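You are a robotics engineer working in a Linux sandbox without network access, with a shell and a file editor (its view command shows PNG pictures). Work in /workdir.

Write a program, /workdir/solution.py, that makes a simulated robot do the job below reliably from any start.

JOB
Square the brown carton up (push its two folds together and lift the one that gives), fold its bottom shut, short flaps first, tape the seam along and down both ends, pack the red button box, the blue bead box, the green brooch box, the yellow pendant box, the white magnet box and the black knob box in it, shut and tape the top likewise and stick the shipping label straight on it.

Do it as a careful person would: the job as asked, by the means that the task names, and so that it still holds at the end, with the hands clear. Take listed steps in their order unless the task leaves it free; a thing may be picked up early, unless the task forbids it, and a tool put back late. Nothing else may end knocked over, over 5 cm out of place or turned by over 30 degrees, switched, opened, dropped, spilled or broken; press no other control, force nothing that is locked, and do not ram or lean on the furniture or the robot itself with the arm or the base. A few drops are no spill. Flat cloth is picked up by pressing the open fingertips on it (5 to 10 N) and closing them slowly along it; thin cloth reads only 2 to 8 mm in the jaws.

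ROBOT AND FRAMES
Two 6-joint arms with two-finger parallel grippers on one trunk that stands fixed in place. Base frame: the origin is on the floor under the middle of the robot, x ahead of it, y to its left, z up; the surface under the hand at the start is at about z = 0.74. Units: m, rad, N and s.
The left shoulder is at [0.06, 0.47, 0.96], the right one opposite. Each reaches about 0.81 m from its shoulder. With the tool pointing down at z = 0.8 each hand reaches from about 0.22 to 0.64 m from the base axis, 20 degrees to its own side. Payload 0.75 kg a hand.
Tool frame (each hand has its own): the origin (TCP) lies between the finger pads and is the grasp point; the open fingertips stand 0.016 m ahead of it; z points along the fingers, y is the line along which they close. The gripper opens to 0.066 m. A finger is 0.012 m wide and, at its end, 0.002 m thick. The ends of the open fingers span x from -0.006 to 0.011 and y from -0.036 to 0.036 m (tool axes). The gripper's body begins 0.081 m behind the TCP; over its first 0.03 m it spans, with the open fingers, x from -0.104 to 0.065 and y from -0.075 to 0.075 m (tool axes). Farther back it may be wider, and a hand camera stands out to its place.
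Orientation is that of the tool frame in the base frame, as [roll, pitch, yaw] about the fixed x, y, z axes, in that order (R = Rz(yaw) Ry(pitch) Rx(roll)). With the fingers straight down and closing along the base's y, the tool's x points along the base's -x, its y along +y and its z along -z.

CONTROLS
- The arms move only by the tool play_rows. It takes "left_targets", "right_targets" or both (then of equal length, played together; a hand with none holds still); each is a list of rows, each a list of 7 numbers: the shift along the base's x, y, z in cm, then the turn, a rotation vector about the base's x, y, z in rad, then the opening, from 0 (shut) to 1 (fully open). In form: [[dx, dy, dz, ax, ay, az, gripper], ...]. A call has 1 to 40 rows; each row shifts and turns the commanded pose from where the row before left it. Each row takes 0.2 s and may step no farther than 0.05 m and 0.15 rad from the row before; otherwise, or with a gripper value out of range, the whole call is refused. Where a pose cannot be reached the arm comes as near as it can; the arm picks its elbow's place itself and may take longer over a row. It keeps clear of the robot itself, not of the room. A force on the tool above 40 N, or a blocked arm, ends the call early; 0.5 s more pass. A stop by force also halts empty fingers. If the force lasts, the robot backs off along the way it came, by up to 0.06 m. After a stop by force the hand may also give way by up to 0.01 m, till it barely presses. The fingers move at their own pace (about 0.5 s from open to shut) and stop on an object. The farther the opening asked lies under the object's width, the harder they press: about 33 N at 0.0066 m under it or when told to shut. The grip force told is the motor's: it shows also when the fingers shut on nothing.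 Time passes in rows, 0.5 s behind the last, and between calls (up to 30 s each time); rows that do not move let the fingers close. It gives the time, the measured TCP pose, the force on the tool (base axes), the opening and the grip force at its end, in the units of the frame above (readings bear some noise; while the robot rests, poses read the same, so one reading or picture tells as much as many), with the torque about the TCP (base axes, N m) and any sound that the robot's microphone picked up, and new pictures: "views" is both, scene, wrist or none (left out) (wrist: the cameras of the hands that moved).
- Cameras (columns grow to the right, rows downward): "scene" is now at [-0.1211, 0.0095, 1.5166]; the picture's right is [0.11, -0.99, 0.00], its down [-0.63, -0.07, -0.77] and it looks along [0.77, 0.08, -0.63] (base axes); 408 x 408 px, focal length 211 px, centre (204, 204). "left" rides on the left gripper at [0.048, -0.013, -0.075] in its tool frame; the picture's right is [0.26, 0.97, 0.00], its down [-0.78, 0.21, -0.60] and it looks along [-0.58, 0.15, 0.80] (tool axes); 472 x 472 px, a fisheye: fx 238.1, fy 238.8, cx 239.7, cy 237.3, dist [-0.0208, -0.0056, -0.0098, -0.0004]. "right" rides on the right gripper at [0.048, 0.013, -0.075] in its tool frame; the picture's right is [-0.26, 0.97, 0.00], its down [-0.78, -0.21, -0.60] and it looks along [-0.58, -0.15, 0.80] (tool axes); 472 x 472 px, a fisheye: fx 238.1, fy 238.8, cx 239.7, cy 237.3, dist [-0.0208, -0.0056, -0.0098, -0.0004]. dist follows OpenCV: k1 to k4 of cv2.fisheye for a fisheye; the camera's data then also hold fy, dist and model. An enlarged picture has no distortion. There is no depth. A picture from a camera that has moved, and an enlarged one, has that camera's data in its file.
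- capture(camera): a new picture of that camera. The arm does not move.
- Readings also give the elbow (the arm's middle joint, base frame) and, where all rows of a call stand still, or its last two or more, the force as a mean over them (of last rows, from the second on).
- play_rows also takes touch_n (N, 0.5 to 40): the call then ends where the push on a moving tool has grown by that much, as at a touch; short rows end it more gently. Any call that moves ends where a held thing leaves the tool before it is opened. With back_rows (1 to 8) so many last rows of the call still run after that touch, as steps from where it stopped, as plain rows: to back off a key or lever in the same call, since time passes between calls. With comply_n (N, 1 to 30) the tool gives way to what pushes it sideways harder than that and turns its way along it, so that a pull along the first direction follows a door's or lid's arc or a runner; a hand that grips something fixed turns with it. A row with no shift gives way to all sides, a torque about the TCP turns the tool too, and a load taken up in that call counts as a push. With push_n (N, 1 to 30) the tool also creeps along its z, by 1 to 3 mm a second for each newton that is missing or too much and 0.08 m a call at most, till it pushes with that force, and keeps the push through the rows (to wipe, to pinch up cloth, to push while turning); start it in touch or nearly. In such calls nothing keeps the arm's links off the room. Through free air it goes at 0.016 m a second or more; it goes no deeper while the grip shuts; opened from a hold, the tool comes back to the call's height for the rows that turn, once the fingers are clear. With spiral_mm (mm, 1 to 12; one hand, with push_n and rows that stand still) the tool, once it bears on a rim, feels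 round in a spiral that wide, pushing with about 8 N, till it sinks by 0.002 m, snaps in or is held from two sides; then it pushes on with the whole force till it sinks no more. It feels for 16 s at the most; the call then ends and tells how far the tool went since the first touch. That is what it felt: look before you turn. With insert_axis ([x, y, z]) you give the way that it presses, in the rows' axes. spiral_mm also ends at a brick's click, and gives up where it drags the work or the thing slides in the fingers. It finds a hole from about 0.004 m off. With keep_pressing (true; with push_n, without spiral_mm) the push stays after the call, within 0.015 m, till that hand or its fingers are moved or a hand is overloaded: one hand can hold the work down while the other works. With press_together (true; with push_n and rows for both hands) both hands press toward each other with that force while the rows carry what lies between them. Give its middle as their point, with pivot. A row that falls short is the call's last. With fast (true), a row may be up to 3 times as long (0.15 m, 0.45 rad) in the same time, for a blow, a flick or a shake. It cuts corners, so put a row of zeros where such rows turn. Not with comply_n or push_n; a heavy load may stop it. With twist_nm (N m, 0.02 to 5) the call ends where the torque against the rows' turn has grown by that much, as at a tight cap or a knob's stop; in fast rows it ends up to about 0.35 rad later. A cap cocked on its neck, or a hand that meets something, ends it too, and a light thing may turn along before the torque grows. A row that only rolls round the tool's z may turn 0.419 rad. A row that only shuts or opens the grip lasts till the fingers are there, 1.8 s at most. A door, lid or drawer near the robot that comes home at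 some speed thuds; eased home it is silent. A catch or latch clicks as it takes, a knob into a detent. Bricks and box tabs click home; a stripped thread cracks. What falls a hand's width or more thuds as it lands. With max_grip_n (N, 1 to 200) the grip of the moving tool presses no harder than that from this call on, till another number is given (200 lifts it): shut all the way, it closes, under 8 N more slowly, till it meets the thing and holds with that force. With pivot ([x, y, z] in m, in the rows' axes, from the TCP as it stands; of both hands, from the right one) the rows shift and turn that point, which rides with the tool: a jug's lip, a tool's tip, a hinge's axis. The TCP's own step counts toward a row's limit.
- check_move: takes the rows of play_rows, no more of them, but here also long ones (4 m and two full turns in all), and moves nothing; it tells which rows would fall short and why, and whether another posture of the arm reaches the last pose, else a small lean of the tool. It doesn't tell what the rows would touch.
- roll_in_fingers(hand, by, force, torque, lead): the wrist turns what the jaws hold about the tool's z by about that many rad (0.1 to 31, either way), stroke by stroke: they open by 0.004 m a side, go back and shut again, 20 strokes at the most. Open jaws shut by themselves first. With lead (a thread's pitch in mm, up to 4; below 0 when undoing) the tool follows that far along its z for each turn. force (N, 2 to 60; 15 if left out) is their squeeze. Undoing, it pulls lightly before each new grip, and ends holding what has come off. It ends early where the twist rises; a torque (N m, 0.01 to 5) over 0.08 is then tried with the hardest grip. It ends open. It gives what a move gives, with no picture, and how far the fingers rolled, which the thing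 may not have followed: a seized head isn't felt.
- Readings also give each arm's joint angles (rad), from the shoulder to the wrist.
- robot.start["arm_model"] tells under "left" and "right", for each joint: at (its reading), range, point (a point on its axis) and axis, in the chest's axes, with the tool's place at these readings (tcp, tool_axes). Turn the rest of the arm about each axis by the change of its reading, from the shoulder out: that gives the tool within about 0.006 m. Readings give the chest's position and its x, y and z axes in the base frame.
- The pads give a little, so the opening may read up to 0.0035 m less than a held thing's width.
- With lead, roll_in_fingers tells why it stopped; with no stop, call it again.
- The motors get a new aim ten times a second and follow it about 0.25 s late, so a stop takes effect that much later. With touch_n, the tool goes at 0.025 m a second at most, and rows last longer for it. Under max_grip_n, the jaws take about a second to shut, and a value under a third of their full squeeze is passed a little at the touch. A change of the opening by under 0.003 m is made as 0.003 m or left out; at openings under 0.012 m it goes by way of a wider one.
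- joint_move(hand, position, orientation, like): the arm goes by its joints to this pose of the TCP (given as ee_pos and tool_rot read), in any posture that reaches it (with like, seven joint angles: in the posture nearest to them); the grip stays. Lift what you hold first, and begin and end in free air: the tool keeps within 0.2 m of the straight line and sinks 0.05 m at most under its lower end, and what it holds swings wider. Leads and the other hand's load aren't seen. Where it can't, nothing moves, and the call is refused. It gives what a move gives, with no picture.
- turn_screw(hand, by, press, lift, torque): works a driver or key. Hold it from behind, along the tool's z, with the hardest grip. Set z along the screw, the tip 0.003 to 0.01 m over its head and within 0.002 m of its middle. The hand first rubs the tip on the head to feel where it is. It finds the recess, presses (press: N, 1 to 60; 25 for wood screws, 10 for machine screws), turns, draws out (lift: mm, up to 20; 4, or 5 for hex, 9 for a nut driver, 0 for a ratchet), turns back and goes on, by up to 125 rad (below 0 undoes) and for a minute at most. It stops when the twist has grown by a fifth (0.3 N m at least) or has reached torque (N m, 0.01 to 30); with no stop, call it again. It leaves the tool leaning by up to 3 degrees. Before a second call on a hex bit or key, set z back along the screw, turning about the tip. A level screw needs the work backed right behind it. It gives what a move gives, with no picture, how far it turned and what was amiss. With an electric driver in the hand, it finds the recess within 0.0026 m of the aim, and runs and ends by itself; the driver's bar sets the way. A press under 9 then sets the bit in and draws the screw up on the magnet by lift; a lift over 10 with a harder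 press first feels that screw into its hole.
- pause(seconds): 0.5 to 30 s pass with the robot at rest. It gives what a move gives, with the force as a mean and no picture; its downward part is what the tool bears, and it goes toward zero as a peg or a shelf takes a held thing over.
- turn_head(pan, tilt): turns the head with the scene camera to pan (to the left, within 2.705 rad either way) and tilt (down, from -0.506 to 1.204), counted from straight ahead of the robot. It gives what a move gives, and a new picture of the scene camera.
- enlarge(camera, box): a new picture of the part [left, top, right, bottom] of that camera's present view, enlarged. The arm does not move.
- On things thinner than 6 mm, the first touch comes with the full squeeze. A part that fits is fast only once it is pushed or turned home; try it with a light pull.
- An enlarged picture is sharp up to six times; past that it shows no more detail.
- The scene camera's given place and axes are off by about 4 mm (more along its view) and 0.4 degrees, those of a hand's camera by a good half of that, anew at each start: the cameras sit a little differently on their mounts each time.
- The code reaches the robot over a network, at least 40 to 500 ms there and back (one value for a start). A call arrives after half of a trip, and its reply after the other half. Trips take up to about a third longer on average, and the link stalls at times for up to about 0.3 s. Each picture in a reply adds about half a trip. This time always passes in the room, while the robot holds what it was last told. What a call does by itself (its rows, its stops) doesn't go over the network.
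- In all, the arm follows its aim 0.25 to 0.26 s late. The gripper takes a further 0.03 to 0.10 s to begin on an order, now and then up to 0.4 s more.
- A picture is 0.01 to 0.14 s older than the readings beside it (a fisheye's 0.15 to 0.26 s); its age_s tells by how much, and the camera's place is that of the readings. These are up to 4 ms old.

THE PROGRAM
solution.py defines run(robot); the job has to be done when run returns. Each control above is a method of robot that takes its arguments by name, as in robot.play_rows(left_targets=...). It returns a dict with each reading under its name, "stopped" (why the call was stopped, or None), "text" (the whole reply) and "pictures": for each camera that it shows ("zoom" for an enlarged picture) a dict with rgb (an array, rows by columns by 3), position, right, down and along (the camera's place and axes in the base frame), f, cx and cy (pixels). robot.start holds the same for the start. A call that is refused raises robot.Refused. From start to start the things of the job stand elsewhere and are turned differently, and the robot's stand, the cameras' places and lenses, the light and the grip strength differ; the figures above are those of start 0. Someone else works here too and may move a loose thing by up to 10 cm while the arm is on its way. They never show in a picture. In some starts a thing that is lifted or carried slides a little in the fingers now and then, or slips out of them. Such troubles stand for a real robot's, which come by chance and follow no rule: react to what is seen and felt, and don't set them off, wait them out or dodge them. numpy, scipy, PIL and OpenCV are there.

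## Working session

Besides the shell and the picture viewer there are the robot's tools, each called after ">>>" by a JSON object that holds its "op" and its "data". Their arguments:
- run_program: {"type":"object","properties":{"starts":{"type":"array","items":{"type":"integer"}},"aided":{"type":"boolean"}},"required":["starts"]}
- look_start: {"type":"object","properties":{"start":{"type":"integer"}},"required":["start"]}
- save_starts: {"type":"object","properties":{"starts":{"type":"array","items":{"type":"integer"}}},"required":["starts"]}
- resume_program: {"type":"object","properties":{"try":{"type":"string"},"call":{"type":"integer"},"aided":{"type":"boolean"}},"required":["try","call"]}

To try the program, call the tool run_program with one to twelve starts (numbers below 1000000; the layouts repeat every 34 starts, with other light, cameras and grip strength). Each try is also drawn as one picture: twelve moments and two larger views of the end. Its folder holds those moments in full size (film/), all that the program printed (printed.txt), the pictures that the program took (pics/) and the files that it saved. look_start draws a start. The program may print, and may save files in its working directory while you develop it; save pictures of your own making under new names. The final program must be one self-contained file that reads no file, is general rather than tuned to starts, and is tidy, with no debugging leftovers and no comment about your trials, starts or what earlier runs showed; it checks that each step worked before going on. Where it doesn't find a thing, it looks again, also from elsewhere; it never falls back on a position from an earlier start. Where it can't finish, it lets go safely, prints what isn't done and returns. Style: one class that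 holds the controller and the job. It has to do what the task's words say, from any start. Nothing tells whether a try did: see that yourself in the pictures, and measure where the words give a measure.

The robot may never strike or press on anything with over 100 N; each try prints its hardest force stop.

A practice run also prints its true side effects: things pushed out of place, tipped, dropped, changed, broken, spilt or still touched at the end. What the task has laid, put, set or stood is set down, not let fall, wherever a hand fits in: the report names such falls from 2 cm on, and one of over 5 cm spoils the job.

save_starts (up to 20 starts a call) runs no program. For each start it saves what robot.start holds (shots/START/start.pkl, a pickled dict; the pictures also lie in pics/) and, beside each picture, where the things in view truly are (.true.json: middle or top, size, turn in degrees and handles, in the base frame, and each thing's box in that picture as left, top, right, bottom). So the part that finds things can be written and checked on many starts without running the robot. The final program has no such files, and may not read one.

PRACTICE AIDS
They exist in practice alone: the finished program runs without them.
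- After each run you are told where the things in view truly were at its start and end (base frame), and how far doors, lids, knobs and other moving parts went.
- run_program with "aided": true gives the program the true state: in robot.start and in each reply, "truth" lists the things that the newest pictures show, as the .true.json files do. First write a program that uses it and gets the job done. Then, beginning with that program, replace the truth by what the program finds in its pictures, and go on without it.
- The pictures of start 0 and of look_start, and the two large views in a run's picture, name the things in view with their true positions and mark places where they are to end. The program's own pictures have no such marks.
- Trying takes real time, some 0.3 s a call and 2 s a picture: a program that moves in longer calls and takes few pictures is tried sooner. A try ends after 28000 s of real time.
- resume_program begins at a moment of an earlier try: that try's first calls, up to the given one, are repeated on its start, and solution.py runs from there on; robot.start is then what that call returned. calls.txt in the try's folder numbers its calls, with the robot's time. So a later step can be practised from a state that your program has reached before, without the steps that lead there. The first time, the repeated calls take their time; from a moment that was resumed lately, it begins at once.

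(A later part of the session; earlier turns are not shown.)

```bash
cd /workdir && sed -n 1,300p src/f_job.py
```

```text
    # ------------------------------------------------------------ squaring the carton up

    def approach_carton(self, waypoints):
        """Travel to waypoints(), which go by the carton's place, again if it is moved meanwhile."""
        for _ in range(3):
            self.travel(*waypoints())
            before = self.carton
            self.find_carton()
            if norm(self.carton.centre - before.centre) < 0.012 and abs(self.carton.phi - before.phi) < 6:
                return
        raise RuntimeError('the carton does not stay put')

    def slide_flat(self, goal):
        """Drag the flat carton under the fingertips till it lies square to the robot at a goal."""
        def fingers(t, height):
            phi = self.carton.phi + t * (90 - self.carton.phi)
            middle = self.carton.centre + t * (goal - self.carton.centre) + (TABLE + height) * UP
            return [tip_corner(middle + 0.105 * s * level_axes(phi)[0], aim(phi + 90 + 90 * s, 15)) for s in (1, -1)]

        self.approach_carton(lambda: fingers(0, 0.08))
        self.arrive(*fingers(0, 0.04))
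        self.push_both([fingers(t, 0.007) for t in np.linspace(0, 1.08, 5)], step=0.008)
        self.move(*fingers(1, 0.08))
        self.find_carton(centre=goal, phi=90, slack=0.04)

    def on_folds(self, theta, squeeze, start, goal, lift=0.0, slid=0.0):
        """Waypoints that hold the two folds with the carton opened to an angle.

        The left hand stands on the table till the carton rocks on its lower edge, which keeps
        the push level; from then on the carton slides from a start to a goal."""
        t = np.clip((theta - 68) / 50, slid, 1)
        phi = start.phi + t * (90 - start.phi)
        u = level_axes(phi)[0]
        edge = ((1 - t) * (start.centre + WIDTH / 2 * cos(start.theta) * u) + t * goal - LENGTH / 2 * u
                + (TABLE + CARD + lift) * UP)
        rock = max(0, theta - 60) / 2
        left = edge + LENGTH * (cos(rock) * u + sin(rock) * UP) - 0.002 * UP
        right = edge + WIDTH * (sin(theta - rock) * UP - cos(theta - rock) * u)
        inward, left_share = unit(right - left), min(squeeze / 2, 0.008 + rock / 5000)
        return (tip_corner(left + left_share * inward, aim(phi + 180, min(45, 15 + 1.5 * rock))),
                tip_corner(right - (squeeze - left_share) * inward, aim(phi, 15 + min(theta, 90) / 3)))

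    def crack_open(self, goal, aim_off):
        """Push the folds together and lift the right one; if the carton gives, open it all the way."""
        def fingers(squeeze, lift=0.0):
            left, right = self.on_folds(self.carton.theta, squeeze, self.carton, goal, lift)
            return (left[0] + 0.004 * (squeeze < 0) * UP, *left[1:]), (right[0] + aim_off * UP, *right[1:])

        self.approach_carton(lambda: fingers(-0.024, 0.07))
        start = self.carton
        self.arrive(*fingers(-0.024, 0.016))
        for squeeze in (-0.021, -0.014, -0.008, -0.003):
            self.move(*fingers(squeeze), step=0.006, touching=(LEFT,))
        with suppress(RuntimeError):
            self.push(*fingers(0.014), step=0.004)
            self.push_both([self.on_folds(start.theta + more, squeeze, start, goal)
                            for more, squeeze in ((8, 0.026), (18, 0.03), (28, 0.026))], step=0.008)
        left, right = (position + axes @ vec(-0.006, 0, 0.016) for position, axes in map(self.pose, SIDE))
        theta = np.degrees(np.arcsin(np.clip((right[2] - TABLE - CARD) / WIDTH, 0, 1)))
        centre = left - (LENGTH + WIDTH * cos(theta)) / 2 * level_axes(start.phi)[0]
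        self.find_carton(centre=centre * vec(1, 1, 0), theta=theta, theta_slack=90)
        if self.carton.theta > start.theta + 18:
            self.overbend(start, goal)
        else:
            self.move_both([self.on_folds(theta, -0.03, start, goal, lift) for lift in (0.005, 0.07)], step=0.012)

    def overbend(self, start, goal):
        """Bend the creases well past square, so that the carton springs back to just short of square."""
        self.push_both([self.on_folds(theta, 0.022, start, goal) for theta in np.linspace(self.carton.theta + 10, 133, 10)])
        self.reading = self.robot.pause(seconds=6)
        self.push_both([self.on_folds(theta, 0.012, start, goal, slid=1) for theta in (120, 105, 90)])
        self.move_both([self.on_folds(90, squeeze, start, goal, lift, 1) for squeeze, lift in ((-0.08, 0.015), (-0.1, 0.08))])
        self.carton = changed(self.carton, centre=goal, phi=90, theta=80)

    def plan_spots(self):
        """Choose where to work between the two boards; returns a place for the flat carton, short of the tape roll."""
        left = min(box.centre[1] for box in self.boxes.values()) - 0.055
        right = (self.gun.centre + rot_z(self.gun.phi) @ vec(-0.075, 0.067, 0))[1]
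        self.spot = vec(np.clip(self.gun.centre[0] - 0.1, 0.385, 0.4), np.clip(-0.005, right + 0.138, left - 0.143), 0)
        self.packing_spot = vec(0.365, min(0.05, left - 0.125), 0)
        return vec(max(0.345, self.gun.centre[0] - 0.085), (left + right) / 2, 0)

    def square_up(self):
        flat_place = self.plan_spots()
        goal = vec(0.455, np.clip(0.02, flat_place[1] - 0.04, flat_place[1] + 0.02), 0)
        aims = [0.0, 0.0015, -0.0015, 0.003, -0.003] * 2
        for _ in range(14):
            start = self.carton
            if start.theta > 62:
                return
            if start.theta < 10 and (norm((start.centre - flat_place) * (0.6, 1, 0)) > 0.009 or abs(start.phi - 90) > 4):
                self.slide_flat(flat_place)
            elif aims:
                self.crack_open(goal, aims.pop(0))
                self.step_aside(LEFT, RIGHT)
                self.find_carton(slack=0.04, theta_slack=90)
        raise RuntimeError('the carton does not open')

    def stand_up(self):
        """Stand the carton bottom up by its upper flap, which the right hand keeps hold of."""
        def flap_grip(back=0.0, lift=0.0):
            centre, axes, _ = carton_blocks(self.carton)[4 + FAR_FLAP]
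            tool = rot_z(self.carton.phi - 90) @ rot_y(-90) @ aim(90, 30)
            return centre + axes @ vec(-0.04, 0.008, 0) - back * tool[:, 2] + lift * UP, tool, 0.6

        self.approach_carton(lambda: (None, flap_grip(0.07, 0.03)))
        self.arrive(right=flap_grip(0.055))
        self.arrive(right=flap_grip())
        self.pinch_card(RIGHT)
        carton, (grip, tool, _) = self.carton, flap_grip()
        lever = grip - carton.centre - (TABLE + CARD + WIDTH / 2 * sin(carton.theta)) * UP

        def raised(t, lift):
            swing = rot_y(90 * t) @ rot_z(t * (90 - carton.phi))
            height = TABLE + WIDTH / 2 * cos(90 * t) + (FLAP + HEIGHT / 2) * sin(90 * t) + lift
            return carton.centre + t * (self.spot - carton.centre) + height * UP + swing @ lever, swing @ tool, 0

        self.move(right=[raised(t, 0.025 * min(1, 3 * t)) for t in np.arange(1, 7) / 6], step=0.015)
        self.push(right=raised(1, 0.002), step=0.008)
        self.push(right=(self.pose(RIGHT)[0] - 0.002 * UP, None, None))
        self.find_carton(stance=INVERTED, centre=self.spot, phi=90, slack=0.03, theta_slack=12)

    # ------------------------------------------------------------ shutting an end

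    def pinch_card(self, hand):
        self.grip(hand, 0)
        if not 0.001 < self.width(hand) < 0.012:
            raise RuntimeError(f'the {hand} hand missed the flap')

    def on_flap(self, flap, angle, radius, off, aside=0.0):
        """The point at a radius from a flap's hinge and `off` its outer face, were it folded in by an angle."""
        u, v = level_axes(self.carton.phi)
        out, along = ((-v, u), (u, v), (v, u), (-u, v))[flap]
        hinge = (self.carton.centre + ((LENGTH if flap % 2 else WIDTH) - CARD) / 2 * out
                 + (RIM[self.carton.stance] - flap % 2 * CARD) * UP)
        return (hinge + aside * along + radius * (cos(angle) * UP - sin(angle) * out)
                + (CARD + off) * (cos(angle) * out + sin(angle) * UP))

    def crease_left_flap(self):
        """With the far flap held, bend the left flap far in; that also pushes the carton square.

        The push is high up and close to the held wall, so that the flap gives before the walls do."""
        v = level_axes(self.carton.phi)[1]
        skew = max(0, WIDTH * cos(self.carton.theta))
        far_wall = carton_blocks(self.carton)[FAR_FLAP][0] * vec(1, 1, 0)
        self.carton = changed(self.carton, centre=far_wall - (WIDTH + CARD) / 2 * v, theta=90)
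        aside = (self.pose(RIGHT)[0] - self.carton.centre) @ v - np.clip(0.005 + 0.7 * skew, 0.016, 0.04)

        def fingers(angle, radius, off=0.0):
            return tip(self.on_flap(LEFT_FLAP, angle, radius, off, aside), aim(self.carton.phi + 205, 45), 0)

        self.travel(left=fingers(0, 0.12, 0.04))
        self.arrive(left=fingers(0, 0.062, 0.03))
        self.push(left=[fingers(angle, np.interp(angle, (65, 108), (0.062, 0.044))) for angle in range(0, 109, 12)],
                  step=0.008, hold=5)
        self.move(left=[fingers(angle, 0.045, 0.01) for angle in (75, 45)] + [fingers(10, 0.12, 0.03)])
        self.find_carton(flaps=[self.carton.flaps[NEAR_FLAP], 55, self.carton.flaps[FAR_FLAP], 0], theta_slack=10, flap_slack=25)
        if self.carton.flaps[LEFT_FLAP] < 42:
            raise RuntimeError('the left flap does not fold')

    def fold_flaps(self):
        """With the far flap held, fold the short flaps down and lay the far flap over them.

        The left hand grips the near flap so deep that its inner finger holds the left flap down,
        and leans it over both short flaps while the right hand goes from the right to the far flap.
        The right hand then holds the carton down, as it may cling to the left hand's finger."""
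        self.crease_left_flap()
        phi, rest = self.carton.phi, min(0, self.carton.flaps[NEAR_FLAP])
        u, v = level_axes(phi)
        hinge = self.on_flap(NEAR_FLAP, 0, 0, -CARD)
        grip, tool, _ = tip(hinge + 0.066 * u + 0.002 * (UP - v), aim(phi + 180, 45), 0)
        edge = grip + FLAP * (cos(rest) * UP + sin(rest) * v)
        self.arrive(left=(edge + 0.035 * UP + 0.03 * u, tool, 0.6))
        self.push(left=[(edge - 0.018 * UP + 0.02 * u, None, 0.6), (grip + 0.05 * UP + 0.015 * u, None, 0.5),
                        (grip + 0.025 * UP, None, 0.45), (grip, None, 0.45)])
        self.pinch_card(LEFT)
        self.withdraw(RIGHT, 0.6)

        def near(angle):
            swing = turned(np.radians(angle) * u)
            return hinge + swing @ (grip - hinge), swing @ tool, 0

        def right(angle, radius, off=0.0, aside=-0.025):
            return tip(self.on_flap(RIGHT_FLAP, angle, radius, off + 0.003, aside), aim(phi, 45), 0.4)

        def far(angle, radius, off=0.0):
            flare = FLAP * sin(max(0, -angle))
            return tip(self.on_flap(FAR_FLAP, max(0, angle), radius, off + flare + 0.004, -0.048), aim(phi, 45), 0)

        self.travel(right=right(0, 0.12, 0.04))
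        self.arrive(right=right(0, 0.055, 0.025))
        self.push(right=[right(angle, 0.055 - min(angle, 75) / 4400) for angle in range(0, 106, 15)]
                  + [right(105, 0.038, 0, 0.015)])
        self.push(left=[near(angle) for angle in (10, 20, 30, 40, 50)])
        self.move(right=[right(60, 0.05, 0.02, 0.015), right(20, 0.09, 0.04, 0.015)], step=0.015)
        behind = far(rest, 0.055, 0.022)
        self.arrive(right=[(behind[0] + lift * UP - back * u, *behind[1:])
                           for lift, back in ((0.065, 0.09), (0.045, 0.03), (0, 0))])
        self.push(right=[far(angle, 0.055 - max(angle, 0) / 9000) for angle in np.linspace(rest, 100, 10)])
        self.push(left=[near(angle) for angle in (40, 30, 20)])
        self.grip(LEFT, 0.4)
        self.move(left=(near(20)[0] + turned(np.radians(20) * u) @ (0.1 * UP + 0.04 * u), None, None))
        self.move(right=[far(angle, 0.05, 0.005) for angle in (75, 45, 25)] + [far(15, 0.1, 0.03)])
        self.carton = changed(self.carton, flaps=[20, 85, 40, 85])
        self.step_aside(LEFT, RIGHT)
        self.find_carton(flap_slack=50)
        if self.carton.flaps[FAR_FLAP] < 25:
            raise RuntimeError('the far flap does not stay over the short flaps')

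    def shift_carton(self, spot, phi):
        """Slide the standing carton to a spot and turn it, held by two opposite corners."""
        def fingers(t, off, lift=0.0):
            carton = self.carton
            heading = carton.phi + t * (phi - carton.phi)
            u, v = level_axes(heading)
            middle = carton.centre + t * (spot - carton.centre) + (RIM[carton.stance] - 0.032 + lift) * UP
            corner = (LENGTH / 2 + lift) * u + WIDTH / 2 * v + (off - 0.033) * unit(u + v)
            return [tip(middle + s * corner, aim(heading + 45 + 90 * s, 25), 1) for s in (1, -1)]

        for _ in range(3):
            if norm(self.carton.centre - spot) < 0.015 and abs(self.carton.phi - phi) < 5:
                return
            self.approach_carton(lambda: fingers(0, 0.04, 0.04))
            self.arrive(*fingers(0, 0.03))
            self.push_both([fingers(t, -0.004) for t in np.linspace(0, 1, 8)])
            self.move_both([fingers(1, 0.035), fingers(1, 0.04, 0.04)])
            self.carton = changed(self.carton, centre=spot, phi=phi)
            self.step_aside(LEFT, RIGHT)
            self.find_carton()
        raise RuntimeError('the carton does not go to its place')

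    def crease_long_flaps(self):
        def fingers(angle, radius, off=0.0):
            phi = self.carton.phi
            return (tip(self.on_flap(FAR_FLAP, angle, radius, off, 0.005), aim(phi + 135, 47), 0),
                    tip(self.on_flap(NEAR_FLAP, angle, radius, off, -0.005), aim(phi - 55, 45), 0))

        self.approach_carton(lambda: fingers(10, 0.11, 0.04))
        self.arrive(*fingers(10, 0.055, 0.02))
        self.push_both([fingers(angle, 0.055 - angle / 6400) for angle in range(15, 91, 15)]
                       + [fingers(90, 0.041, -0.008)], hold=10)
        self.move_both([fingers(75, 0.045), fingers(55, 0.05), fingers(35, 0.06, 0.02), fingers(20, 0.09, 0.05)],
                       step=0.015)
        self.carton = changed(self.carton, flaps=[47, 87, 47, 87])
        self.step_aside(LEFT, RIGHT)
        self.find_carton(flap_slack=35)
        if min(self.carton.flaps[NEAR_FLAP], self.carton.flaps[FAR_FLAP]) < 36:
            raise RuntimeError('the long flaps do not fold')

    # ------------------------------------------------------------ taping

    def holding_gun(self, origin, axes):
        """Waypoint that puts the held gun at a place."""
        tool = axes @ self.held_gun.axes.T
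        return origin - tool @ self.held_gun.origin, tool, 0

    def fetch_gun(self):
        def handle(back):
            grip = self.gun.centre + rot_z(self.gun.phi) @ GUN_GRIP
            tool = max((aim(self.gun.phi, lean, 180) for lean in (GUN_LEAN[self.carton.stance], 20)),
                       key=lambda axes: min(0.4, self.ease_at(RIGHT, grip, axes)))
            return grip - back * tool[:, 2], tool, 0.7

        self.approach(RIGHT, lambda: handle(0.07), self.find_gun)
        self.arrive(right=handle(0.05))
        self.arrive(right=handle(0), step=0.012)
        self.grip(RIGHT, 0)
        if abs(self.width(RIGHT) - 0.022) > 0.004:
            raise RuntimeError('the hand missed the handle of the tape gun')
        position, tool = self.pose(RIGHT)
        self.note_held_gun(SimpleNamespace(origin=(self.gun.centre - position) @ tool,
                                           axes=tool.T @ rot_z(self.gun.phi)))
        self.travel(right=[(position + 0.09 * UP, tool, 0), *self.gun_swing()])
        self.settle_gun()

    def settle_gun(self):
        """If the gun has sagged in the fingers, push it back with the left hand while it hangs nose down."""
        wanted = GUN_LEAN[self.carton.stance]
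        grip = vec(0.4, -0.03, 1.19)

        def finger(off):
            return tip(grip + rot_z(55) @ vec(0.02 + off, -0.024, -0.108), aim(-100, 60), 0)

        for further in (0.0, 0.006, 0.012, None):
            self.find_held_gun()
            if np.degrees(np.arcsin(self.held_gun.axes[2, 0])) < wanted + 6:
                return
            if further is not None:
                self.travel(right=(grip, aim(55, 90 - wanted), 0))
                self.travel(left=finger(0.08))
                self.push(left=finger(-further), step=0.008, hold=1)
                self.move(left=finger(0.08))
                self.travel(right=self.gun_swing()[1])
        raise RuntimeError('the tape gun sits askew in the hand')

    def gun_swing(self):
        """Waypoints on which the gun turns between lying level and hanging nose down."""
        y = min(self.gun.centre[1], self.spot[1] - 0.25)
        return (vec(0.46, y, 1.0), aim(45, 45, -80), 0), (vec(0.48, y + 0.05, 1.12), aim(55, 65), 0)
```

```bash
cd /workdir && sed -n 301,560p src/f_job.py
```

```text
    def note_held_gun(self, held):
        arm, self.held_gun = self.arms[RIGHT], held
        arm.laden, arm.load = bool(held), gun_blocks(held.origin, held.axes) if held else []

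    def return_gun(self):
        def home(lift):
            return self.holding_gun(self.gun.centre + lift * UP, rot_z(self.gun.phi) @ rot_y(-3))

        self.travel(right=[*self.gun_swing()[::-1], home(0.09), home(0.02)])
        self.push(right=home(0.002))
        self.note_held_gun(None)
        self.withdraw(RIGHT, 0.7, 0.1)

    def roller_at(self, along, height, tilt, aside=0.0):
        """Waypoint that puts the gun's roller over the seam, with the nose down and tilted back."""
        u, v = level_axes(self.carton.phi)
        nose = -cos(tilt) * UP - sin(tilt) * u
        axes = np.c_[nose, np.cross(-v, nose), -v]
        return self.holding_gun(self.on_top(along, aside, height) - axes @ GUN_ROLLER, axes)

    def roller_place(self):
        """Where the roller is: along the seam, beside it and over the carton's top."""
        position, tool = self.pose(RIGHT)
        roller = position + tool @ (self.held_gun.origin + self.held_gun.axes @ GUN_ROLLER)
        return (roller - self.on_top(0, 0, 0)) @ np.c_[(*level_axes(self.carton.phi), UP)]

    def on_top(self, along, aside, height):
        u, v = level_axes(self.carton.phi)
        return self.carton.centre + along * u + aside * v + (RIM[self.carton.stance] + 0.003 + height) * UP

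    def hold_top(self, along, aside, heading, lean):
        tool = aim(self.carton.phi + heading, lean)
        self.travel(left=tip(self.on_top(along, aside, 0.08), tool, 1))
        self.arrive(left=tip(self.on_top(along, aside, 0.06), tool, 1))
        self.push(left=tip(self.on_top(along, aside, -0.011), tool, 1), step=0.008)

    def let_go_of_top(self):
        self.move(left=[(self.arms[LEFT].position + 0.05 * UP, None, None),
                        tip(self.on_top(0.02, 0.15, 0.09), aim(self.carton.phi + 120, 35), 1)])

    def lay_tape(self):
        """Roll one strip up the far end, along the seam and down the near end, and tear it off."""
        def roll(*places):
            self.heard = ''
            self.push(right=[self.roller_at(*place) for place in places], step=0.006, turn=0.06)
            return 'rip' in self.heard

        self.approach_carton(lambda: (None, self.roller_at(-0.15, 0.03, -8, -0.07)))
        self.find_held_gun()
        self.hold_top(0.07, 0, 180, 30)
        self.carton = changed(self.carton, flaps=[90] * 4)
        self.move(right=[self.roller_at(-0.135, -0.02, -8, -0.01), self.roller_at(-0.135, -0.06, -8)], step=0.015)
        self.move(right=self.roller_at(-0.127, -0.049, -8), step=0.004)
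        roll((-0.088, -0.045, -8))
        started = roll((-0.088, -0.004, -8), (-0.09, 0.022, -8))
        self.move(right=self.roller_at(-0.097, 0.018, -8))
        roll((-0.097, -0.018, -10, -0.005), (-0.01, -0.018, -12, -0.005))
        self.let_go_of_top()
        roll((0.05, -0.018, -12, -0.005), (0.096, -0.018, -5, -0.005))
        self.move(right=[self.roller_at(0.098, 0.018, -5)] + [self.roller_at(0.105, 0.018, t) for t in (15, 35, 55)])
        self.find_held_gun()
        self.find_carton()
        self.hold_top(-0.025, 0.01, 120, 35)
        self.arrive(right=[self.roller_at(0.128, 0.015, 55), self.roller_at(0.128, -0.016, 55)], step=0.008)
        roll((0.1, -0.02, 55), (0.088, -0.026, 55))
        roll((0.088, -0.05, 55))
        ended = self.roller_place()[2] < -0.028
        self.move(right=[self.roller_at(*place) for place in ((0.125, -0.045, 55), (0.16, -0.02, 50), (0.17, 0.04, 30),
                                                              (0.05, 0.1, 0, -0.14))], step=0.015)
        self.let_go_of_top()
        self.travel(right=self.gun_swing()[1])
        self.find_carton(flap_slack=45)
        if not (started and ended and self.tape_is_on()):
            raise RuntimeError('the tape does not cover the seam and both ends')

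    # ------------------------------------------------------------ turning the carton over

    def roll_over(self, spot, depth, height, overhang, hold_at):
        """Lift the carton by its end walls and tip it a quarter turn toward the robot, onto a spot.

        Depth and height include the open flaps, which put its middle `overhang` behind that of the walls.
        The hands turn only till the carton tips on by itself."""
        def fingers(angle, off, lift=0.0):
            t = min(1, angle / 70)
            facing = rot_z((self.carton.phi - 90) * (1 - t))
            start = self.carton.centre + overhang * level_axes(self.carton.phi)[1]
            behind = t * (depth * cos(max(angle, 70)) + height * (1 - sin(max(angle, 70)))) / 2
            middle = (start + t * (spot - start)
                      + vec(behind, 0, TABLE + (depth * sin(angle) + height * cos(angle)) / 2 + lift))
            return [tip(middle + facing @ rot_y(-angle) @ vec(hold_at[0], s * (0.11 + off), hold_at[1]),
                        facing @ rot_y(45 - min(angle, 55)) @ aim(-90 * s, 35, -90 * s), 0) for s in (1, -1)]

        self.approach_carton(lambda: fingers(0, 0.05, 0.04))
        self.arrive(*fingers(0, 0.02))
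        self.push(*fingers(0, -0.008), step=0.008, hold=1)
        self.push_both([fingers(angle, -0.008, 0.015) for angle in (0, 15, 30, 45, 60)])
        self.push_both([fingers(70, -0.008, 0.003), fingers(80, -0.008), fingers(90, -0.008, -0.003)], step=0.008)
        self.move_both([fingers(90, 0.025), fingers(90, 0.06, 0.06)])

    def lay_on_side(self):
        self.shift_carton(self.spot, 90)
        self.roll_over(self.spot, WIDTH, HEIGHT + FLAP + CARD, 0, (0.03, 0.026))
        self.find_carton(stance=LYING, centre=self.spot - vec(FLAP / 2, 0, 0), phi=90, slack=0.04)

    def set_upright(self):
        self.roll_over(self.packing_spot, HEIGHT + FLAP + CARD, WIDTH, FLAP / 2, (-0.004, 0.045))
        self.find_carton(stance=UPRIGHT, centre=self.packing_spot, phi=90, flaps=[0] * 4, slack=0.04)

    # ------------------------------------------------------------ packing

    def spread_flaps(self):
        """Bend the long flaps outward to make room for the hand."""
        def fingers(angle, radius, off=0.0):
            return [tip(self.on_flap(flap, -angle, radius, -2 * CARD - off), aim(self.carton.phi + heading, 30), 0)
                    for flap, heading in ((FAR_FLAP, 180), (NEAR_FLAP, 0))]

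        self.shift_carton(self.packing_spot, 90)
        self.approach_carton(lambda: fingers(0, 0.12, 0.018))
        self.arrive(*fingers(0, 0.055, 0.018))
        self.push_both([fingers(angle, 0.055 - angle / 9000) for angle in np.linspace(0, 85, 7)])
        self.move_both([fingers(60, 0.05), fingers(34, 0.05, 0.005), fingers(20, 0.05, 0.02), fingers(0, 0.12, 0.018)])
        self.carton = changed(self.carton, flaps=[-33, 0, -33, 0])
        self.step_aside(LEFT, RIGHT)
        self.find_carton(flap_slack=35)
        if max(self.carton.flaps[NEAR_FLAP], self.carton.flaps[FAR_FLAP]) > -20:
            raise RuntimeError('the long flaps do not stay spread')

    def pick_box(self, name, heading):
        """Grip a box with the fingers leaning as near a heading as its neighbours allow, and lift it."""
        def over(lift):
            box = self.boxes[name]
            others = [part for part in self.obstacles() if part[0] is not box.centre]
            grips = [(box.centre + 0.011 * UP, aim(heading + wrap(box.phi - heading, 90) + quarter, 20))
                     for quarter in (0, -90, 90)]
            position, tool = max(grips, key=lambda grip: min(
                self.ease_at(LEFT, *grip), clearance(skin(placed(hand_blocks(1), *grip)), others) / 0.006))
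            return position + lift * UP, tool, 1

        self.approach(LEFT, lambda: over(0.07), lambda hand=None: self.find_box(name, hand))
        self.arrive(left=over(0.035))
        self.move(left=over(0), step=0.012)
        self.grip(LEFT, 0, force=15)
        self.check_box_held(name)
        position, tool = self.pose(LEFT)
        self.arms[LEFT].load = placed(box_blocks(self.boxes.pop(name)), -position @ tool, tool.T)
        self.move(left=(position + 0.12 * UP, None, None))
        self.check_box_held(name)

    def check_box_held(self, name):
        if abs(self.width(LEFT) - 0.051) > 0.005:
            raise RuntimeError(f'the {name} is not in the hand')

    def pack_box(self, name):
        """Set a box on the carton's floor; in the end places it leans so that the hand clears the short flap."""
        index = BOXES.index(name)
        column, row = (1, -1, 0)[index % 3], 1 if index < 3 else -1

        def slot(rise, high=False):
            u, v = level_axes(self.carton.phi)
            leaning = turned(np.radians((11 if high else 22) * column) * v)
            heading = self.carton.phi - 180 + 90 * row
            place = (self.carton.centre + 0.056 * column * u + (0.036 - 0.003 * (rise > 0)) * row * v
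                     + (TABLE + 0.038 + 0.0077 * abs(column)) * UP)
            return place + rise * (UP - 0.16 * column * u), leaning @ aim(heading, 5 if high and row < 0 else 20), None

        self.pick_box(name, 45 * row - 45)
        self.approach_carton(lambda: (slot(0.175, high=True), None))
        self.arrive(left=slot(0.08))
        self.push(left=slot(0))
        self.check_box_held(name)
        short = self.pose(LEFT)[0][2] - slot(0)[0][2]
        self.grip(LEFT, 0.88)
        self.arms[LEFT].load = []
        self.move(left=[slot(0.06), slot(0.175, high=True)], step=0.02)
        if short > 0.02:
            raise RuntimeError(f"the {name} did not reach the carton's floor")

    def straighten_flaps(self):
        """Bring both long flaps upright; the right hand keeps hold of the far one."""
        def fingers(spread, height, opening):
            u, v = level_axes(self.carton.phi)
            return [(self.carton.centre + s * (0.015 + height / 2) * u + (RIM[self.carton.stance] + height) * UP
                     - s * (WIDTH / 2 - 0.052 * spread * sin(self.carton.flaps[flap])) * v,
                     aim(self.carton.phi + 90 + 90 * s, 30), opening) for s, flap in ((1, NEAR_FLAP), (-1, FAR_FLAP))]

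        self.approach_carton(lambda: fingers(1, 0.13, 0.85))
        self.arrive(*fingers(1, 0.1, 0.85))
        self.push_both([fingers(1, 0.053, 0.85), fingers(0.55, 0.051, 0.4), fingers(0, 0.05, 0)], step=0.01)
        self.pinch_card(RIGHT)
        self.grip(LEFT, 0.7)
        self.move(left=fingers(0.2, 0.13, 0.7)[0])
        self.find_carton(flaps=[-13, 0, 0, 0], flap_slack=15)

    # ------------------------------------------------------------ labelling

    def stick_label(self):
        """Pinch the label by a free corner, lay it lengthwise on the top, far end first, and dab it on."""
        def corner(centre, phi, back=0.0, opening=0.0):
            tool = aim(phi + 70, 78, 90)
            return centre + rot_z(phi) @ vec(-0.052, -0.03, 0) - back * tool[:, 2], tool, opening

        def over_carton(along, height):
            return corner(self.on_top(along, -0.026, height), self.carton.phi - 180)

        def dab(along, aside, height):
            return tip(self.on_top(along, aside - 0.026, height), aim(self.carton.phi + 120, 30), 0)

        self.shift_carton(vec(0.415, *self.spot[1:]), TAPING_HEADING)
        self.approach(RIGHT, lambda: corner(self.label.centre + 0.01 * UP, self.label.phi, 0.07, 0.3), self.find_label)
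        centre, phi = self.label.centre, self.label.phi
        self.arrive(right=corner(centre, phi, 0.04, 0.3))
        self.arrive(right=corner(centre, phi, 0, 0.3), step=0.01)
        self.grip(RIGHT, 0)
        self.move(right=[corner(centre + rot_z(phi) @ pull, phi) for pull in (vec(-0.04, 0, 0.012), vec(-0.07, 0, 0.07))],
                  step=0.01)
        self.move(right=corner(centre + vec(-0.04, 0, 0.17), phi))
        self.approach_carton(lambda: (None, over_carton(-0.01, 0.13)))
        self.arrive(right=over_carton(-0.01, 0.07))
        self.move(right=[over_carton(-0.008, 0.04), over_carton(0, 0.008)], step=0.006)
        self.travel(left=dab(-0.02, 0, 0.05))
        self.push(left=dab(-0.02, 0, -0.008), step=0.008)
        self.withdraw(RIGHT, 0.2, 0.04)
        self.move(right=(self.arms[RIGHT].position + 0.08 * UP, None, None))
        self.step_aside(RIGHT)
        self.move(left=dab(-0.02, 0, 0.02))
        for along, aside in ((0.015, 0), (0.042, 0.022), (0.042, -0.022), (-0.042, -0.022), (-0.042, 0.022)):
            self.push(left=[dab(along, aside, height) for height in (0.02, -0.008, -0.008, 0.02)], step=0.01)
        self.step_aside(LEFT)
        self.check_label()

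    # ------------------------------------------------------------ the job

    def attempt(self, action, *arguments, tries=3):
        for tries_left in reversed(range(tries)):
            try:
                return action(*arguments)
            except RuntimeError:
                if not tries_left:
                    raise
                self.recover()

    def shut_end(self):
        self.shift_carton(self.spot, TAPING_HEADING)
        self.crease_long_flaps()

    def steps(self):
        """Each part of the job with its actions."""
        taping = [self.fetch_gun, self.lay_tape, self.return_gun]
        return [('find the things', [self.calibrate, self.survey]),
                ('square the carton up', [self.square_up]),
                ('fold the bottom shut', [self.stand_up, self.fold_flaps, self.shut_end]),
                ('tape the bottom', taping),
                ('turn the carton over', [self.lay_on_side, self.set_upright, self.spread_flaps]),
                *[(f'pack the {name}', [lambda name=name: self.pack_box(name)]) for name in BOXES],
                ('fold the top shut', [self.straighten_flaps, self.fold_flaps, self.shut_end]),
                ('tape the top', taping),
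                ('stick the label on', [self.stick_label])]
```

```bash
cd /workdir && cat dev/wrap.py dev/vis.py dev/ev.py dev/dv.py dev/lg.py; ls runs 2>/dev/null | tail -30; ls
```

```text
# ================================================================ dev wrapper
import os, pickle, sys, time, faulthandler, traceback
np.set_printoptions(precision=3, suppress=True, linewidth=160)
MOCK = os.getcwd().startswith('/tmp/mock')
def mm(a): return np.round(np.asarray(a) * 1000).astype(int)
def caller():
    f = sys._getframe(2); skip = ('play', 'move', 'push', 'move_both', 'push_both', 'arrive', 'travel', 'grip', 'withdraw', 'roll', '<lambda>', 'approach_carton', 'approach', 'find_carton', 'note')
    first = f.f_code.co_name
    while f.f_code.co_name in skip: first = f.f_code.co_name; f = f.f_back
    return f'{f.f_code.co_name}:{f.f_lineno}/{first}'


_adjust = adjust_errors
def adjust_errors(tiles, views, errors, reach, tol):
    e, m = _adjust(tiles, views, errors, reach, tol)
    if reach < 10:
        pickle.dump((tiles, views, e), open('cal.pkl', 'wb')); print('t0 MARKS', m[::2], m[1::2], file=open('marks.txt', 'a'))
        if FORCE_CAL: m = m + 99
    return e, m


class Dev(CartonPacker):
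    def __init__(s, robot):
        s.count = 0; s.T = {}; s.data = []; s.ims = []; s.log = open('log.txt', 'w'); s.stance = LYING
        class Spy:
            Refused = robot.Refused; start = robot.start
            def __getattr__(_, n):
                def call(**k):
                    r = getattr(robot, n)(**k); s.count += 1
                    for t in r.get('truth') or []:
                        if r.get('pictures'): s.T[t['name'].replace('brown carton ', '')] = {**t, 't': s.reading['time_s'], 'n': s.count}
                    return r
                return call
        super().__init__(Spy())

    def say(s, *a, loud=False):
        line = f"t{s.reading['time_s']:.0f} " + ' '.join(map(str, a)); print(line, file=s.log, flush=True)
        if loud: print(line)

    def play(s, paths, touching=(), **k):
        goal = {h: forward(s.arms[h], p[-1][0]) for h, p in paths.items()}
        try: super().play(paths, touching, **k)
        finally:
            r = s.reading; o = [caller()]
            for h in paths:
                p, R = s.pose(h); o.append(f"{h[0]}{mm(p)} e{mm(p - goal[h][0])} F{np.round(r[h + '_ft_force']).astype(int)}" + (f" w{s.width(h) * 1000:.1f}" if s.arms[h].opening < .99 else ''))
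            if s.held_gun and RIGHT in paths and s.carton.stance != LYING: o.append(f'roller{mm(s.roller_place())} q5 {s.joints(RIGHT)[4]:.2f}')
            o += [l[:70] for l in r['text'].split('\n') if 'heard' in l]
            s.say(*o)
            if r['stopped']: s.say('STOP', o[0], r['stopped'][:150], loud=True)

    def true_carton(s, c):
        T = {n: t for n, t in s.T.items() if 'wall' in n or 'flap' in n or n == 'brown carton'}
        if MOCK or not T: return c
        last = max(t['n'] for t in T.values()); now = {n: t for n, t in T.items() if t['n'] == last}
        wall = max((t for n, t in T.items() if 'wall' in n), key=lambda x: x['n'])
        theta = 180 - wall['now'] if 'back' in wall['name'] else wall['now']; b = wall['axis'][2]
        stance = LYING if abs(b) < .5 else INVERTED if b > 0 else UPRIGHT
        if wall['n'] != last: stance = c.stance
        sides = ('back', 'left', 'front', 'right') if stance == UPRIGHT else ('front', 'left', 'back', 'right')
        names = ['brown carton' if n == 'front' else n + ' wall' for n in sides] + [f'{n} {e} flap' for e in (('top', 'bottom') if stance == UPRIGHT else ('bottom', 'top')) for n in sides]
        m = SimpleNamespace(stance=stance, centre=np.zeros(3), phi=0, theta=180 - theta if stance == UPRIGHT else theta, flaps=[now[n]['now'] if n in now else f for n, f in zip(names[4:8], c.flaps)], seen=[n in now for n in names[4:8]])
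        A, B = [], []
        for n, (ce, ax, h) in zip(names, carton_blocks(m)):
            if n in now:
                if 'flap' in n: A.append(ce - h[1] * ax[:, 1]); B.append(now[n]['pivot'])
                if 'flap' not in n or n in names[4:8] or stance == LYING: A.append(ce); B.append(now[n]['centre'])
        A, B = np.array(A), np.array(B)
        if len(A) < 3: return changed(c, tilt=-1, age=99)
        za, zb = A[:, 0] + 1j * A[:, 1], B[:, 0] + 1j * B[:, 1]
        phi = np.degrees(np.angle(np.vdot(za - za.mean(), zb - zb.mean()))); d = B - A @ rot_z(phi).T; centre = d.mean(0) * vec(1, 1, 0)
        return changed(m, centre=centre, phi=c.phi + wrap(phi - c.phi), tilt=mm(np.abs(d - centre).max(0)), age=s.reading['time_s'] - max(t['t'] for t in T.values()))

    def true_thing(s, name, period):
        t = s.T[name]; return SimpleNamespace(centre=np.array(t['centre']), phi=wrap(t['yaw'] + (90 if 'label' in name else 0), period), tilt=t['tilt'])

    def true_held(s):
        t = s.T['red tape gun']; p, R = s.pose(RIGHT); a = (np.array(t['centre']) - p) @ R; d = a - (np.array(t['handles'][0]) - p) @ R
        beta = np.degrees(np.arctan2(d[2], d[0])); return SimpleNamespace(origin=a, axes=rot_y(-beta) @ np.diag([1., -1, -1]), beta=beta, twist=np.degrees(np.arcsin(d[1] / norm(d))) + 10.25)

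    def note(s, kind, views, prior, truth, **more):
        if MOCK: return
        body = {h: arm_blocks(a, s.joints(h), s.width(h) / .066, a.load) for h, a in s.arms.items()}
        s.data.append(dict(kind=kind, tag=caller(), t=s.reading['time_s'], prior=prior, truth=truth, body=body, poses={h: s.pose(h) for h in SIDE}, boxes=dict(s.boxes), carton=s.carton,
                           views=[changed(v, rgb=cv2.imencode('.jpg', v.rgb, [cv2.IMWRITE_JPEG_QUALITY, 98, cv2.IMWRITE_JPEG_SAMPLING_FACTOR, cv2.IMWRITE_JPEG_SAMPLING_FACTOR_444])[1]) for v in views], **more))

    @staticmethod
    def show(c): return f"{c.stance[:3]} {mm(c.centre[:2])} phi{c.phi:.0f} th{c.theta:.0f} f{np.round(c.flaps).astype(int)}" + (f' tilt{c.tilt} age{c.age:.0f}' if hasattr(c, 'tilt') else '')

    def state(s): return {k: v for k, v in vars(s).items() if k not in ('robot', 'reading', 'data', 'ims', 'log')}


class Aided(Dev):
    def find_carton(s, slack=0.02, theta_slack=0, flap_slack=0, **expected):
        prior = changed(s.carton, **expected); v = s.scene_view(prior.centre + .82 * UP, .25); s.carton = s.true_carton(prior)
        s.note('carton', [v], prior, s.carton, slack=(slack, theta_slack, flap_slack)); s.say('  LOOK', caller(), s.show(s.carton), 'off', mm(s.carton.centre - prior.centre)[:2])
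        if s.carton.stance != prior.stance: raise RuntimeError('stance ' + s.show(s.carton))

    def survey(s):
        vs = [s.scene_view(vec(0.46, y, TABLE), 0.2) for y in (0.5, .3, -0.25, -0.45)]
        s.boxes = {n: s.true_thing(n, 90) for n in BOXES}; s.label = s.true_thing('shipping label', 180)
        if 'red tape gun' not in s.T: s.hand_view(RIGHT)
        s.gun = s.true_thing('red tape gun', 360) if 'red tape gun' in s.T else changed(s.label, centre=s.label.centre + rot_z(s.label.phi) @ vec(.004, .146, -.046))
        s.note('survey', vs, None, dict(s.boxes, gun=s.gun, label=s.label))
        s.carton = SimpleNamespace(stance=LYING, centre=vec(.44, .02, 0), phi=90, theta=2, flaps=[0] * 4)
        if MOCK: s.carton = s.robot.start['carton']
        s.find_carton(slack=.15)

    def approach(s, hand, waypoint, find):
        for _ in range(3):
            before = waypoint(); s.travel(**{hand: before}); find(hand)
            if norm(waypoint()[0] - before[0]) < 0.012: return
            s.say('MOVED', caller(), mm(waypoint()[0] - before[0]), loud=True)

    def thing(s, name, prior, period, hand):
        vs = [s.scene_view(prior.centre, .18)] + ([s.hand_view(hand)] if hand else []); t = s.true_thing(name, period) if name in s.T else prior
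        s.note(name, vs, prior, t); s.say('  LOOK', name, mm(t.centre), f'{t.phi:.0f}', 'off', mm(t.centre - prior.centre)); return t
    def find_box(s, name, hand=None): s.boxes[name] = s.thing(name, s.boxes[name], 90, hand)
    def find_gun(s, hand=None): s.gun = s.thing('red tape gun', s.gun, 360, hand)
    def find_label(s, hand=None): s.label = s.thing('shipping label', s.label, 180, hand)
    def find_held_gun(s):
        if MOCK:
            s.sagged = not getattr(s, 'sagged', 0) and 'settle' in caller(); s.note_held_gun(changed(s.held_gun, axes=rot_y(-47 if s.sagged else -GUN_LEAN[s.carton.stance]) @ np.diag([1., -1, -1]))); return
        p, R = s.pose(RIGHT); vs = [s.scene_view(p + R @ s.held_gun.origin, .19), s.hand_view(RIGHT)]; t = s.true_held()
        s.note('held', vs, s.held_gun, t); s.say('  HELD', mm(t.origin), f'beta {t.beta:.1f} twist {t.twist:.1f} was', mm(s.held_gun.origin)); s.note_held_gun(t)
    def tape_is_on(s):
        s.note('tape', [s.scene_view(s.on_top(0, 0, -.02), .16)], s.carton, s.carton); return MOCK or min(s.carton.flaps[::2]) > 85
    def check_label(s):
        s.find_carton(); v = s.scene_view(s.on_top(0, 0, -.02), .16); t = s.true_thing('shipping label', 180); s.note('stuck', [v], s.carton, t)
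        s.say('LABEL', mm((t.centre - s.on_top(0, 0, 0)) @ np.c_[(*level_axes(s.carton.phi), UP)]), wrap(t.phi - s.carton.phi, 180), t.tilt, loud=True)


def run(robot):
    faulthandler.dump_traceback_later(LIMIT, exit=True, file=open('hang.txt', 'w'))
    s = globals()[CLASS](robot); t0 = time.time(); k = 0
    if RESUME: vars(s).update(pickle.load(open(f'/workdir/runs/{RESUME}/state{FIRST}.pkl', 'rb')))
    for t in s.T.values(): t.setdefault('n', -1)
    try:
        for k, action in list(enumerate(a for _, actions in s.steps() for a in actions))[FIRST:LAST]:
            pickle.dump(s.state(), open(f'state{k}.pkl', 'wb')); s.say('==', k, action.__name__, f'real {time.time() - t0:.0f}')
            s.attempt(action, tries=TRIES)
        pickle.dump(s.state(), open(f'state{k + 1}.pkl', 'wb')); s.say('END', s.show(s.true_carton(s.carton)), f'real {time.time() - t0:.0f}', loud=True)
    except Exception as e:
        s.say('FAILED', k, repr(e)[:200], [f'{f.name}:{f.lineno}' for f in traceback.extract_tb(e.__traceback__)][2:6], s.carton and s.show(s.true_carton(s.carton)), loud=True)
        if MOCK: print('FAILED', k, repr(e)[:200], [f'{f.name}:{f.lineno}' for f in traceback.extract_tb(e.__traceback__)][2:], file=sys.stderr)
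        elif s.carton: s.note('fail', [s.scene_view(s.carton.centre + .85 * UP, .3)], None, None)
    finally:
        faulthandler.cancel_dump_traceback_later(); pickle.dump(s.data, open('data.pkl', 'wb'))


FORCE_CAL = False
LIMIT, CLASS, RESUME, FIRST, LAST, TRIES = 3000, 'Aided', None, 0, 99, 1
import sys,pickle,glob,time; sys.path.insert(0,'/workdir')
import solution as S
from solution import *
cv2.setNumThreads(1)
def load(run): return pickle.load(open(f'/workdir/runs/{run}/data.pkl','rb'))
def raw(e,k=0):
    v=e['views'][k]; return changed(v,rgb=cv2.imdecode(v.rgb,1))
def view_of(e,k=0,noload=False):
    body=[b for h in SIDE for b in (e['body'][h][:11]+e['body'][h][-1:] if noload else e['body'][h])]
    return with_edges(raw(e,k),body)
def draw(v,*shapes,k=2):
    im=cv2.resize(v.rgb[...,::-1],None,fx=k,fy=k,interpolation=cv2.INTER_CUBIC)
    if hasattr(v,'clear'): im[cv2.resize(v.clear,None,fx=k,fy=k)==0,0]=160
    for sh,col in zip(shapes,((0,255,0),(255,0,255))):
        m,s=outline(sh,v.position); a,b=project(v,m-.2*s)[0],project(v,m+.2*s)[0]
        for p,q in zip(a,b): cv2.line(im,tuple(int(x) for x in ((p+.5)*k-.5).round()),tuple(int(x) for x in ((q+.5)*k-.5).round()),col,1)
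    return im
def sheet(ims,n=3):
    ims=[cv2.resize(i,ims[0].shape[1::-1]) for i in ims]; n=min(n,len(ims))
    while len(ims)%n: ims.append(ims[0]*0)
    cv2.imwrite('/workdir/v.png',np.vstack([np.hstack(ims[i:i+n]) for i in range(0,len(ims),n)]))
"""python3 dev/ev.py RUN...: carton fits against truth"""
from vis import *
import re; exec(os.environ.get('SET',''),vars(S))
from multiprocessing import Pool
def one(run):
    out=[]
    for i,e in enumerate(load(run)):
        if e['kind']!='carton' or not hasattr(e['truth'],'seen') or e['truth'].age>1: continue
        if 'crease_left' in e['tag']: e['slack']=(.02,10,60)
        if norm(e['prior'].centre-e['truth'].centre)>.035: e['slack']=(.13,*e['slack'][1:])
        if os.environ.get('ONLY') and not re.search(os.environ['ONLY'],e['tag']): continue
        t0=time.time(); f=fit_carton(view_of(e),e['prior'],*e['slack']); t=e['truth']
        df=[(a-b)*s*(e['slack'][2]>0) for a,b,s in zip(f.flaps,t.flaps,t.seen)]
        out.append((run,i,e['tag'].split(':')[0]+('*' if 'approach' in e['tag'] else '')+t.stance[0],np.r_[1000*(f.centre-t.centre)[:2],f.phi-t.phi,f.theta-t.theta,df,f.quality*100,time.time()-t0]))
    if out:
        m=np.median([o[3][:3] for o in out],0); print(run,m.round(1),end='; ',flush=True)
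        for o in out: o[3][:3]-=m
    return out
R=sum(Pool(2).map(one,sys.argv[1:],1),[]); print()
for tag in dict.fromkeys(o[2] for o in R):
    A=np.array([o[3] for o in R if o[2]==tag]); print(f'{tag:20}',len(A),'mean',A[:,:2].mean(0).round().astype(int),'max',np.abs(A[:,:8]).max(0).round().astype(int),f'q{A[:,8].min():.0f} {A[:,9].max():.1f}s')
for o in R:
    if (np.abs(o[3][:8])>(7,7,3,4,12,15,12,99)).any(): print(*o[:3],o[3].round().astype(int))
"""python3 dev/dv.py RUN [indices...] -> v.png of data.pkl views; no indices lists them"""
import sys,pickle,cv2,numpy as np
d=pickle.load(open(f'/workdir/runs/{sys.argv[1]}/data.pkl','rb'))
if len(sys.argv)<3: print(' | '.join(f"{i} {e['kind'][:6]} {e['tag'].split(':')[0]}" for i,e in enumerate(d))); sys.exit()
ims=[cv2.resize(cv2.imdecode(v.rgb,1)[...,::-1],(408,408)) for i in sys.argv[2:] for v in d[int(i)]['views']]
n=min(len(ims),4) if len(ims) not in (5,6,9) else 3
while len(ims)%n: ims.append(ims[0]*0)
cv2.imwrite('/workdir/v.png',np.vstack([np.hstack(ims[i:i+n]) for i in range(0,len(ims),n)]))
"""python3 dev/lg.py RUN [t0 t1]: odd lines only, or all lines in a time span"""
import sys,re,numpy as np
for l in open(f'/workdir/runs/{sys.argv[1]}/log.txt'):
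    t=int(l.split()[0][1:]); l=re.sub(r'\[ +','[',re.sub(r' +',' ',l.rstrip()))
    if len(sys.argv)>2:
        if int(sys.argv[2])<=t<=int(sys.argv[3]): print(l[:170])
        continue
    nums=lambda k:[np.linalg.norm([float(x) for x in m.split()]) for m in re.findall(k+r'\[([-\d ]+)\]',l)] or [0]
    free=not re.search('/(push|roll|grip)',l)
    if max(nums(' F'))>(19 if free else 26) or max(nums(' e'))>(9 if free else 31 if 'roll' in l else 21) or max(nums('off '))>14 or re.search('STOP|FAIL|MOVED|LABEL|END|RETRY|thud',l): print(l[:170])
066_start4
067_start4
068_start4
069_start4
070_start4
071_start4
072_start4
073_start0
073_start13
073_start15
073_start18
073_start19
073_start6
074_start0
074_start15
074_start19
074_start6
075_start0
075_start13
075_start15
075_start18
075_start19
075_start6
076_start6
077_start6
078_start15
079_start15
080_start15
081_start15
082_start15
__pycache__
dev
lv.sh
mk.sh
pics
runs
shots
solution.py
src
start0
stats0.py
v.png
```

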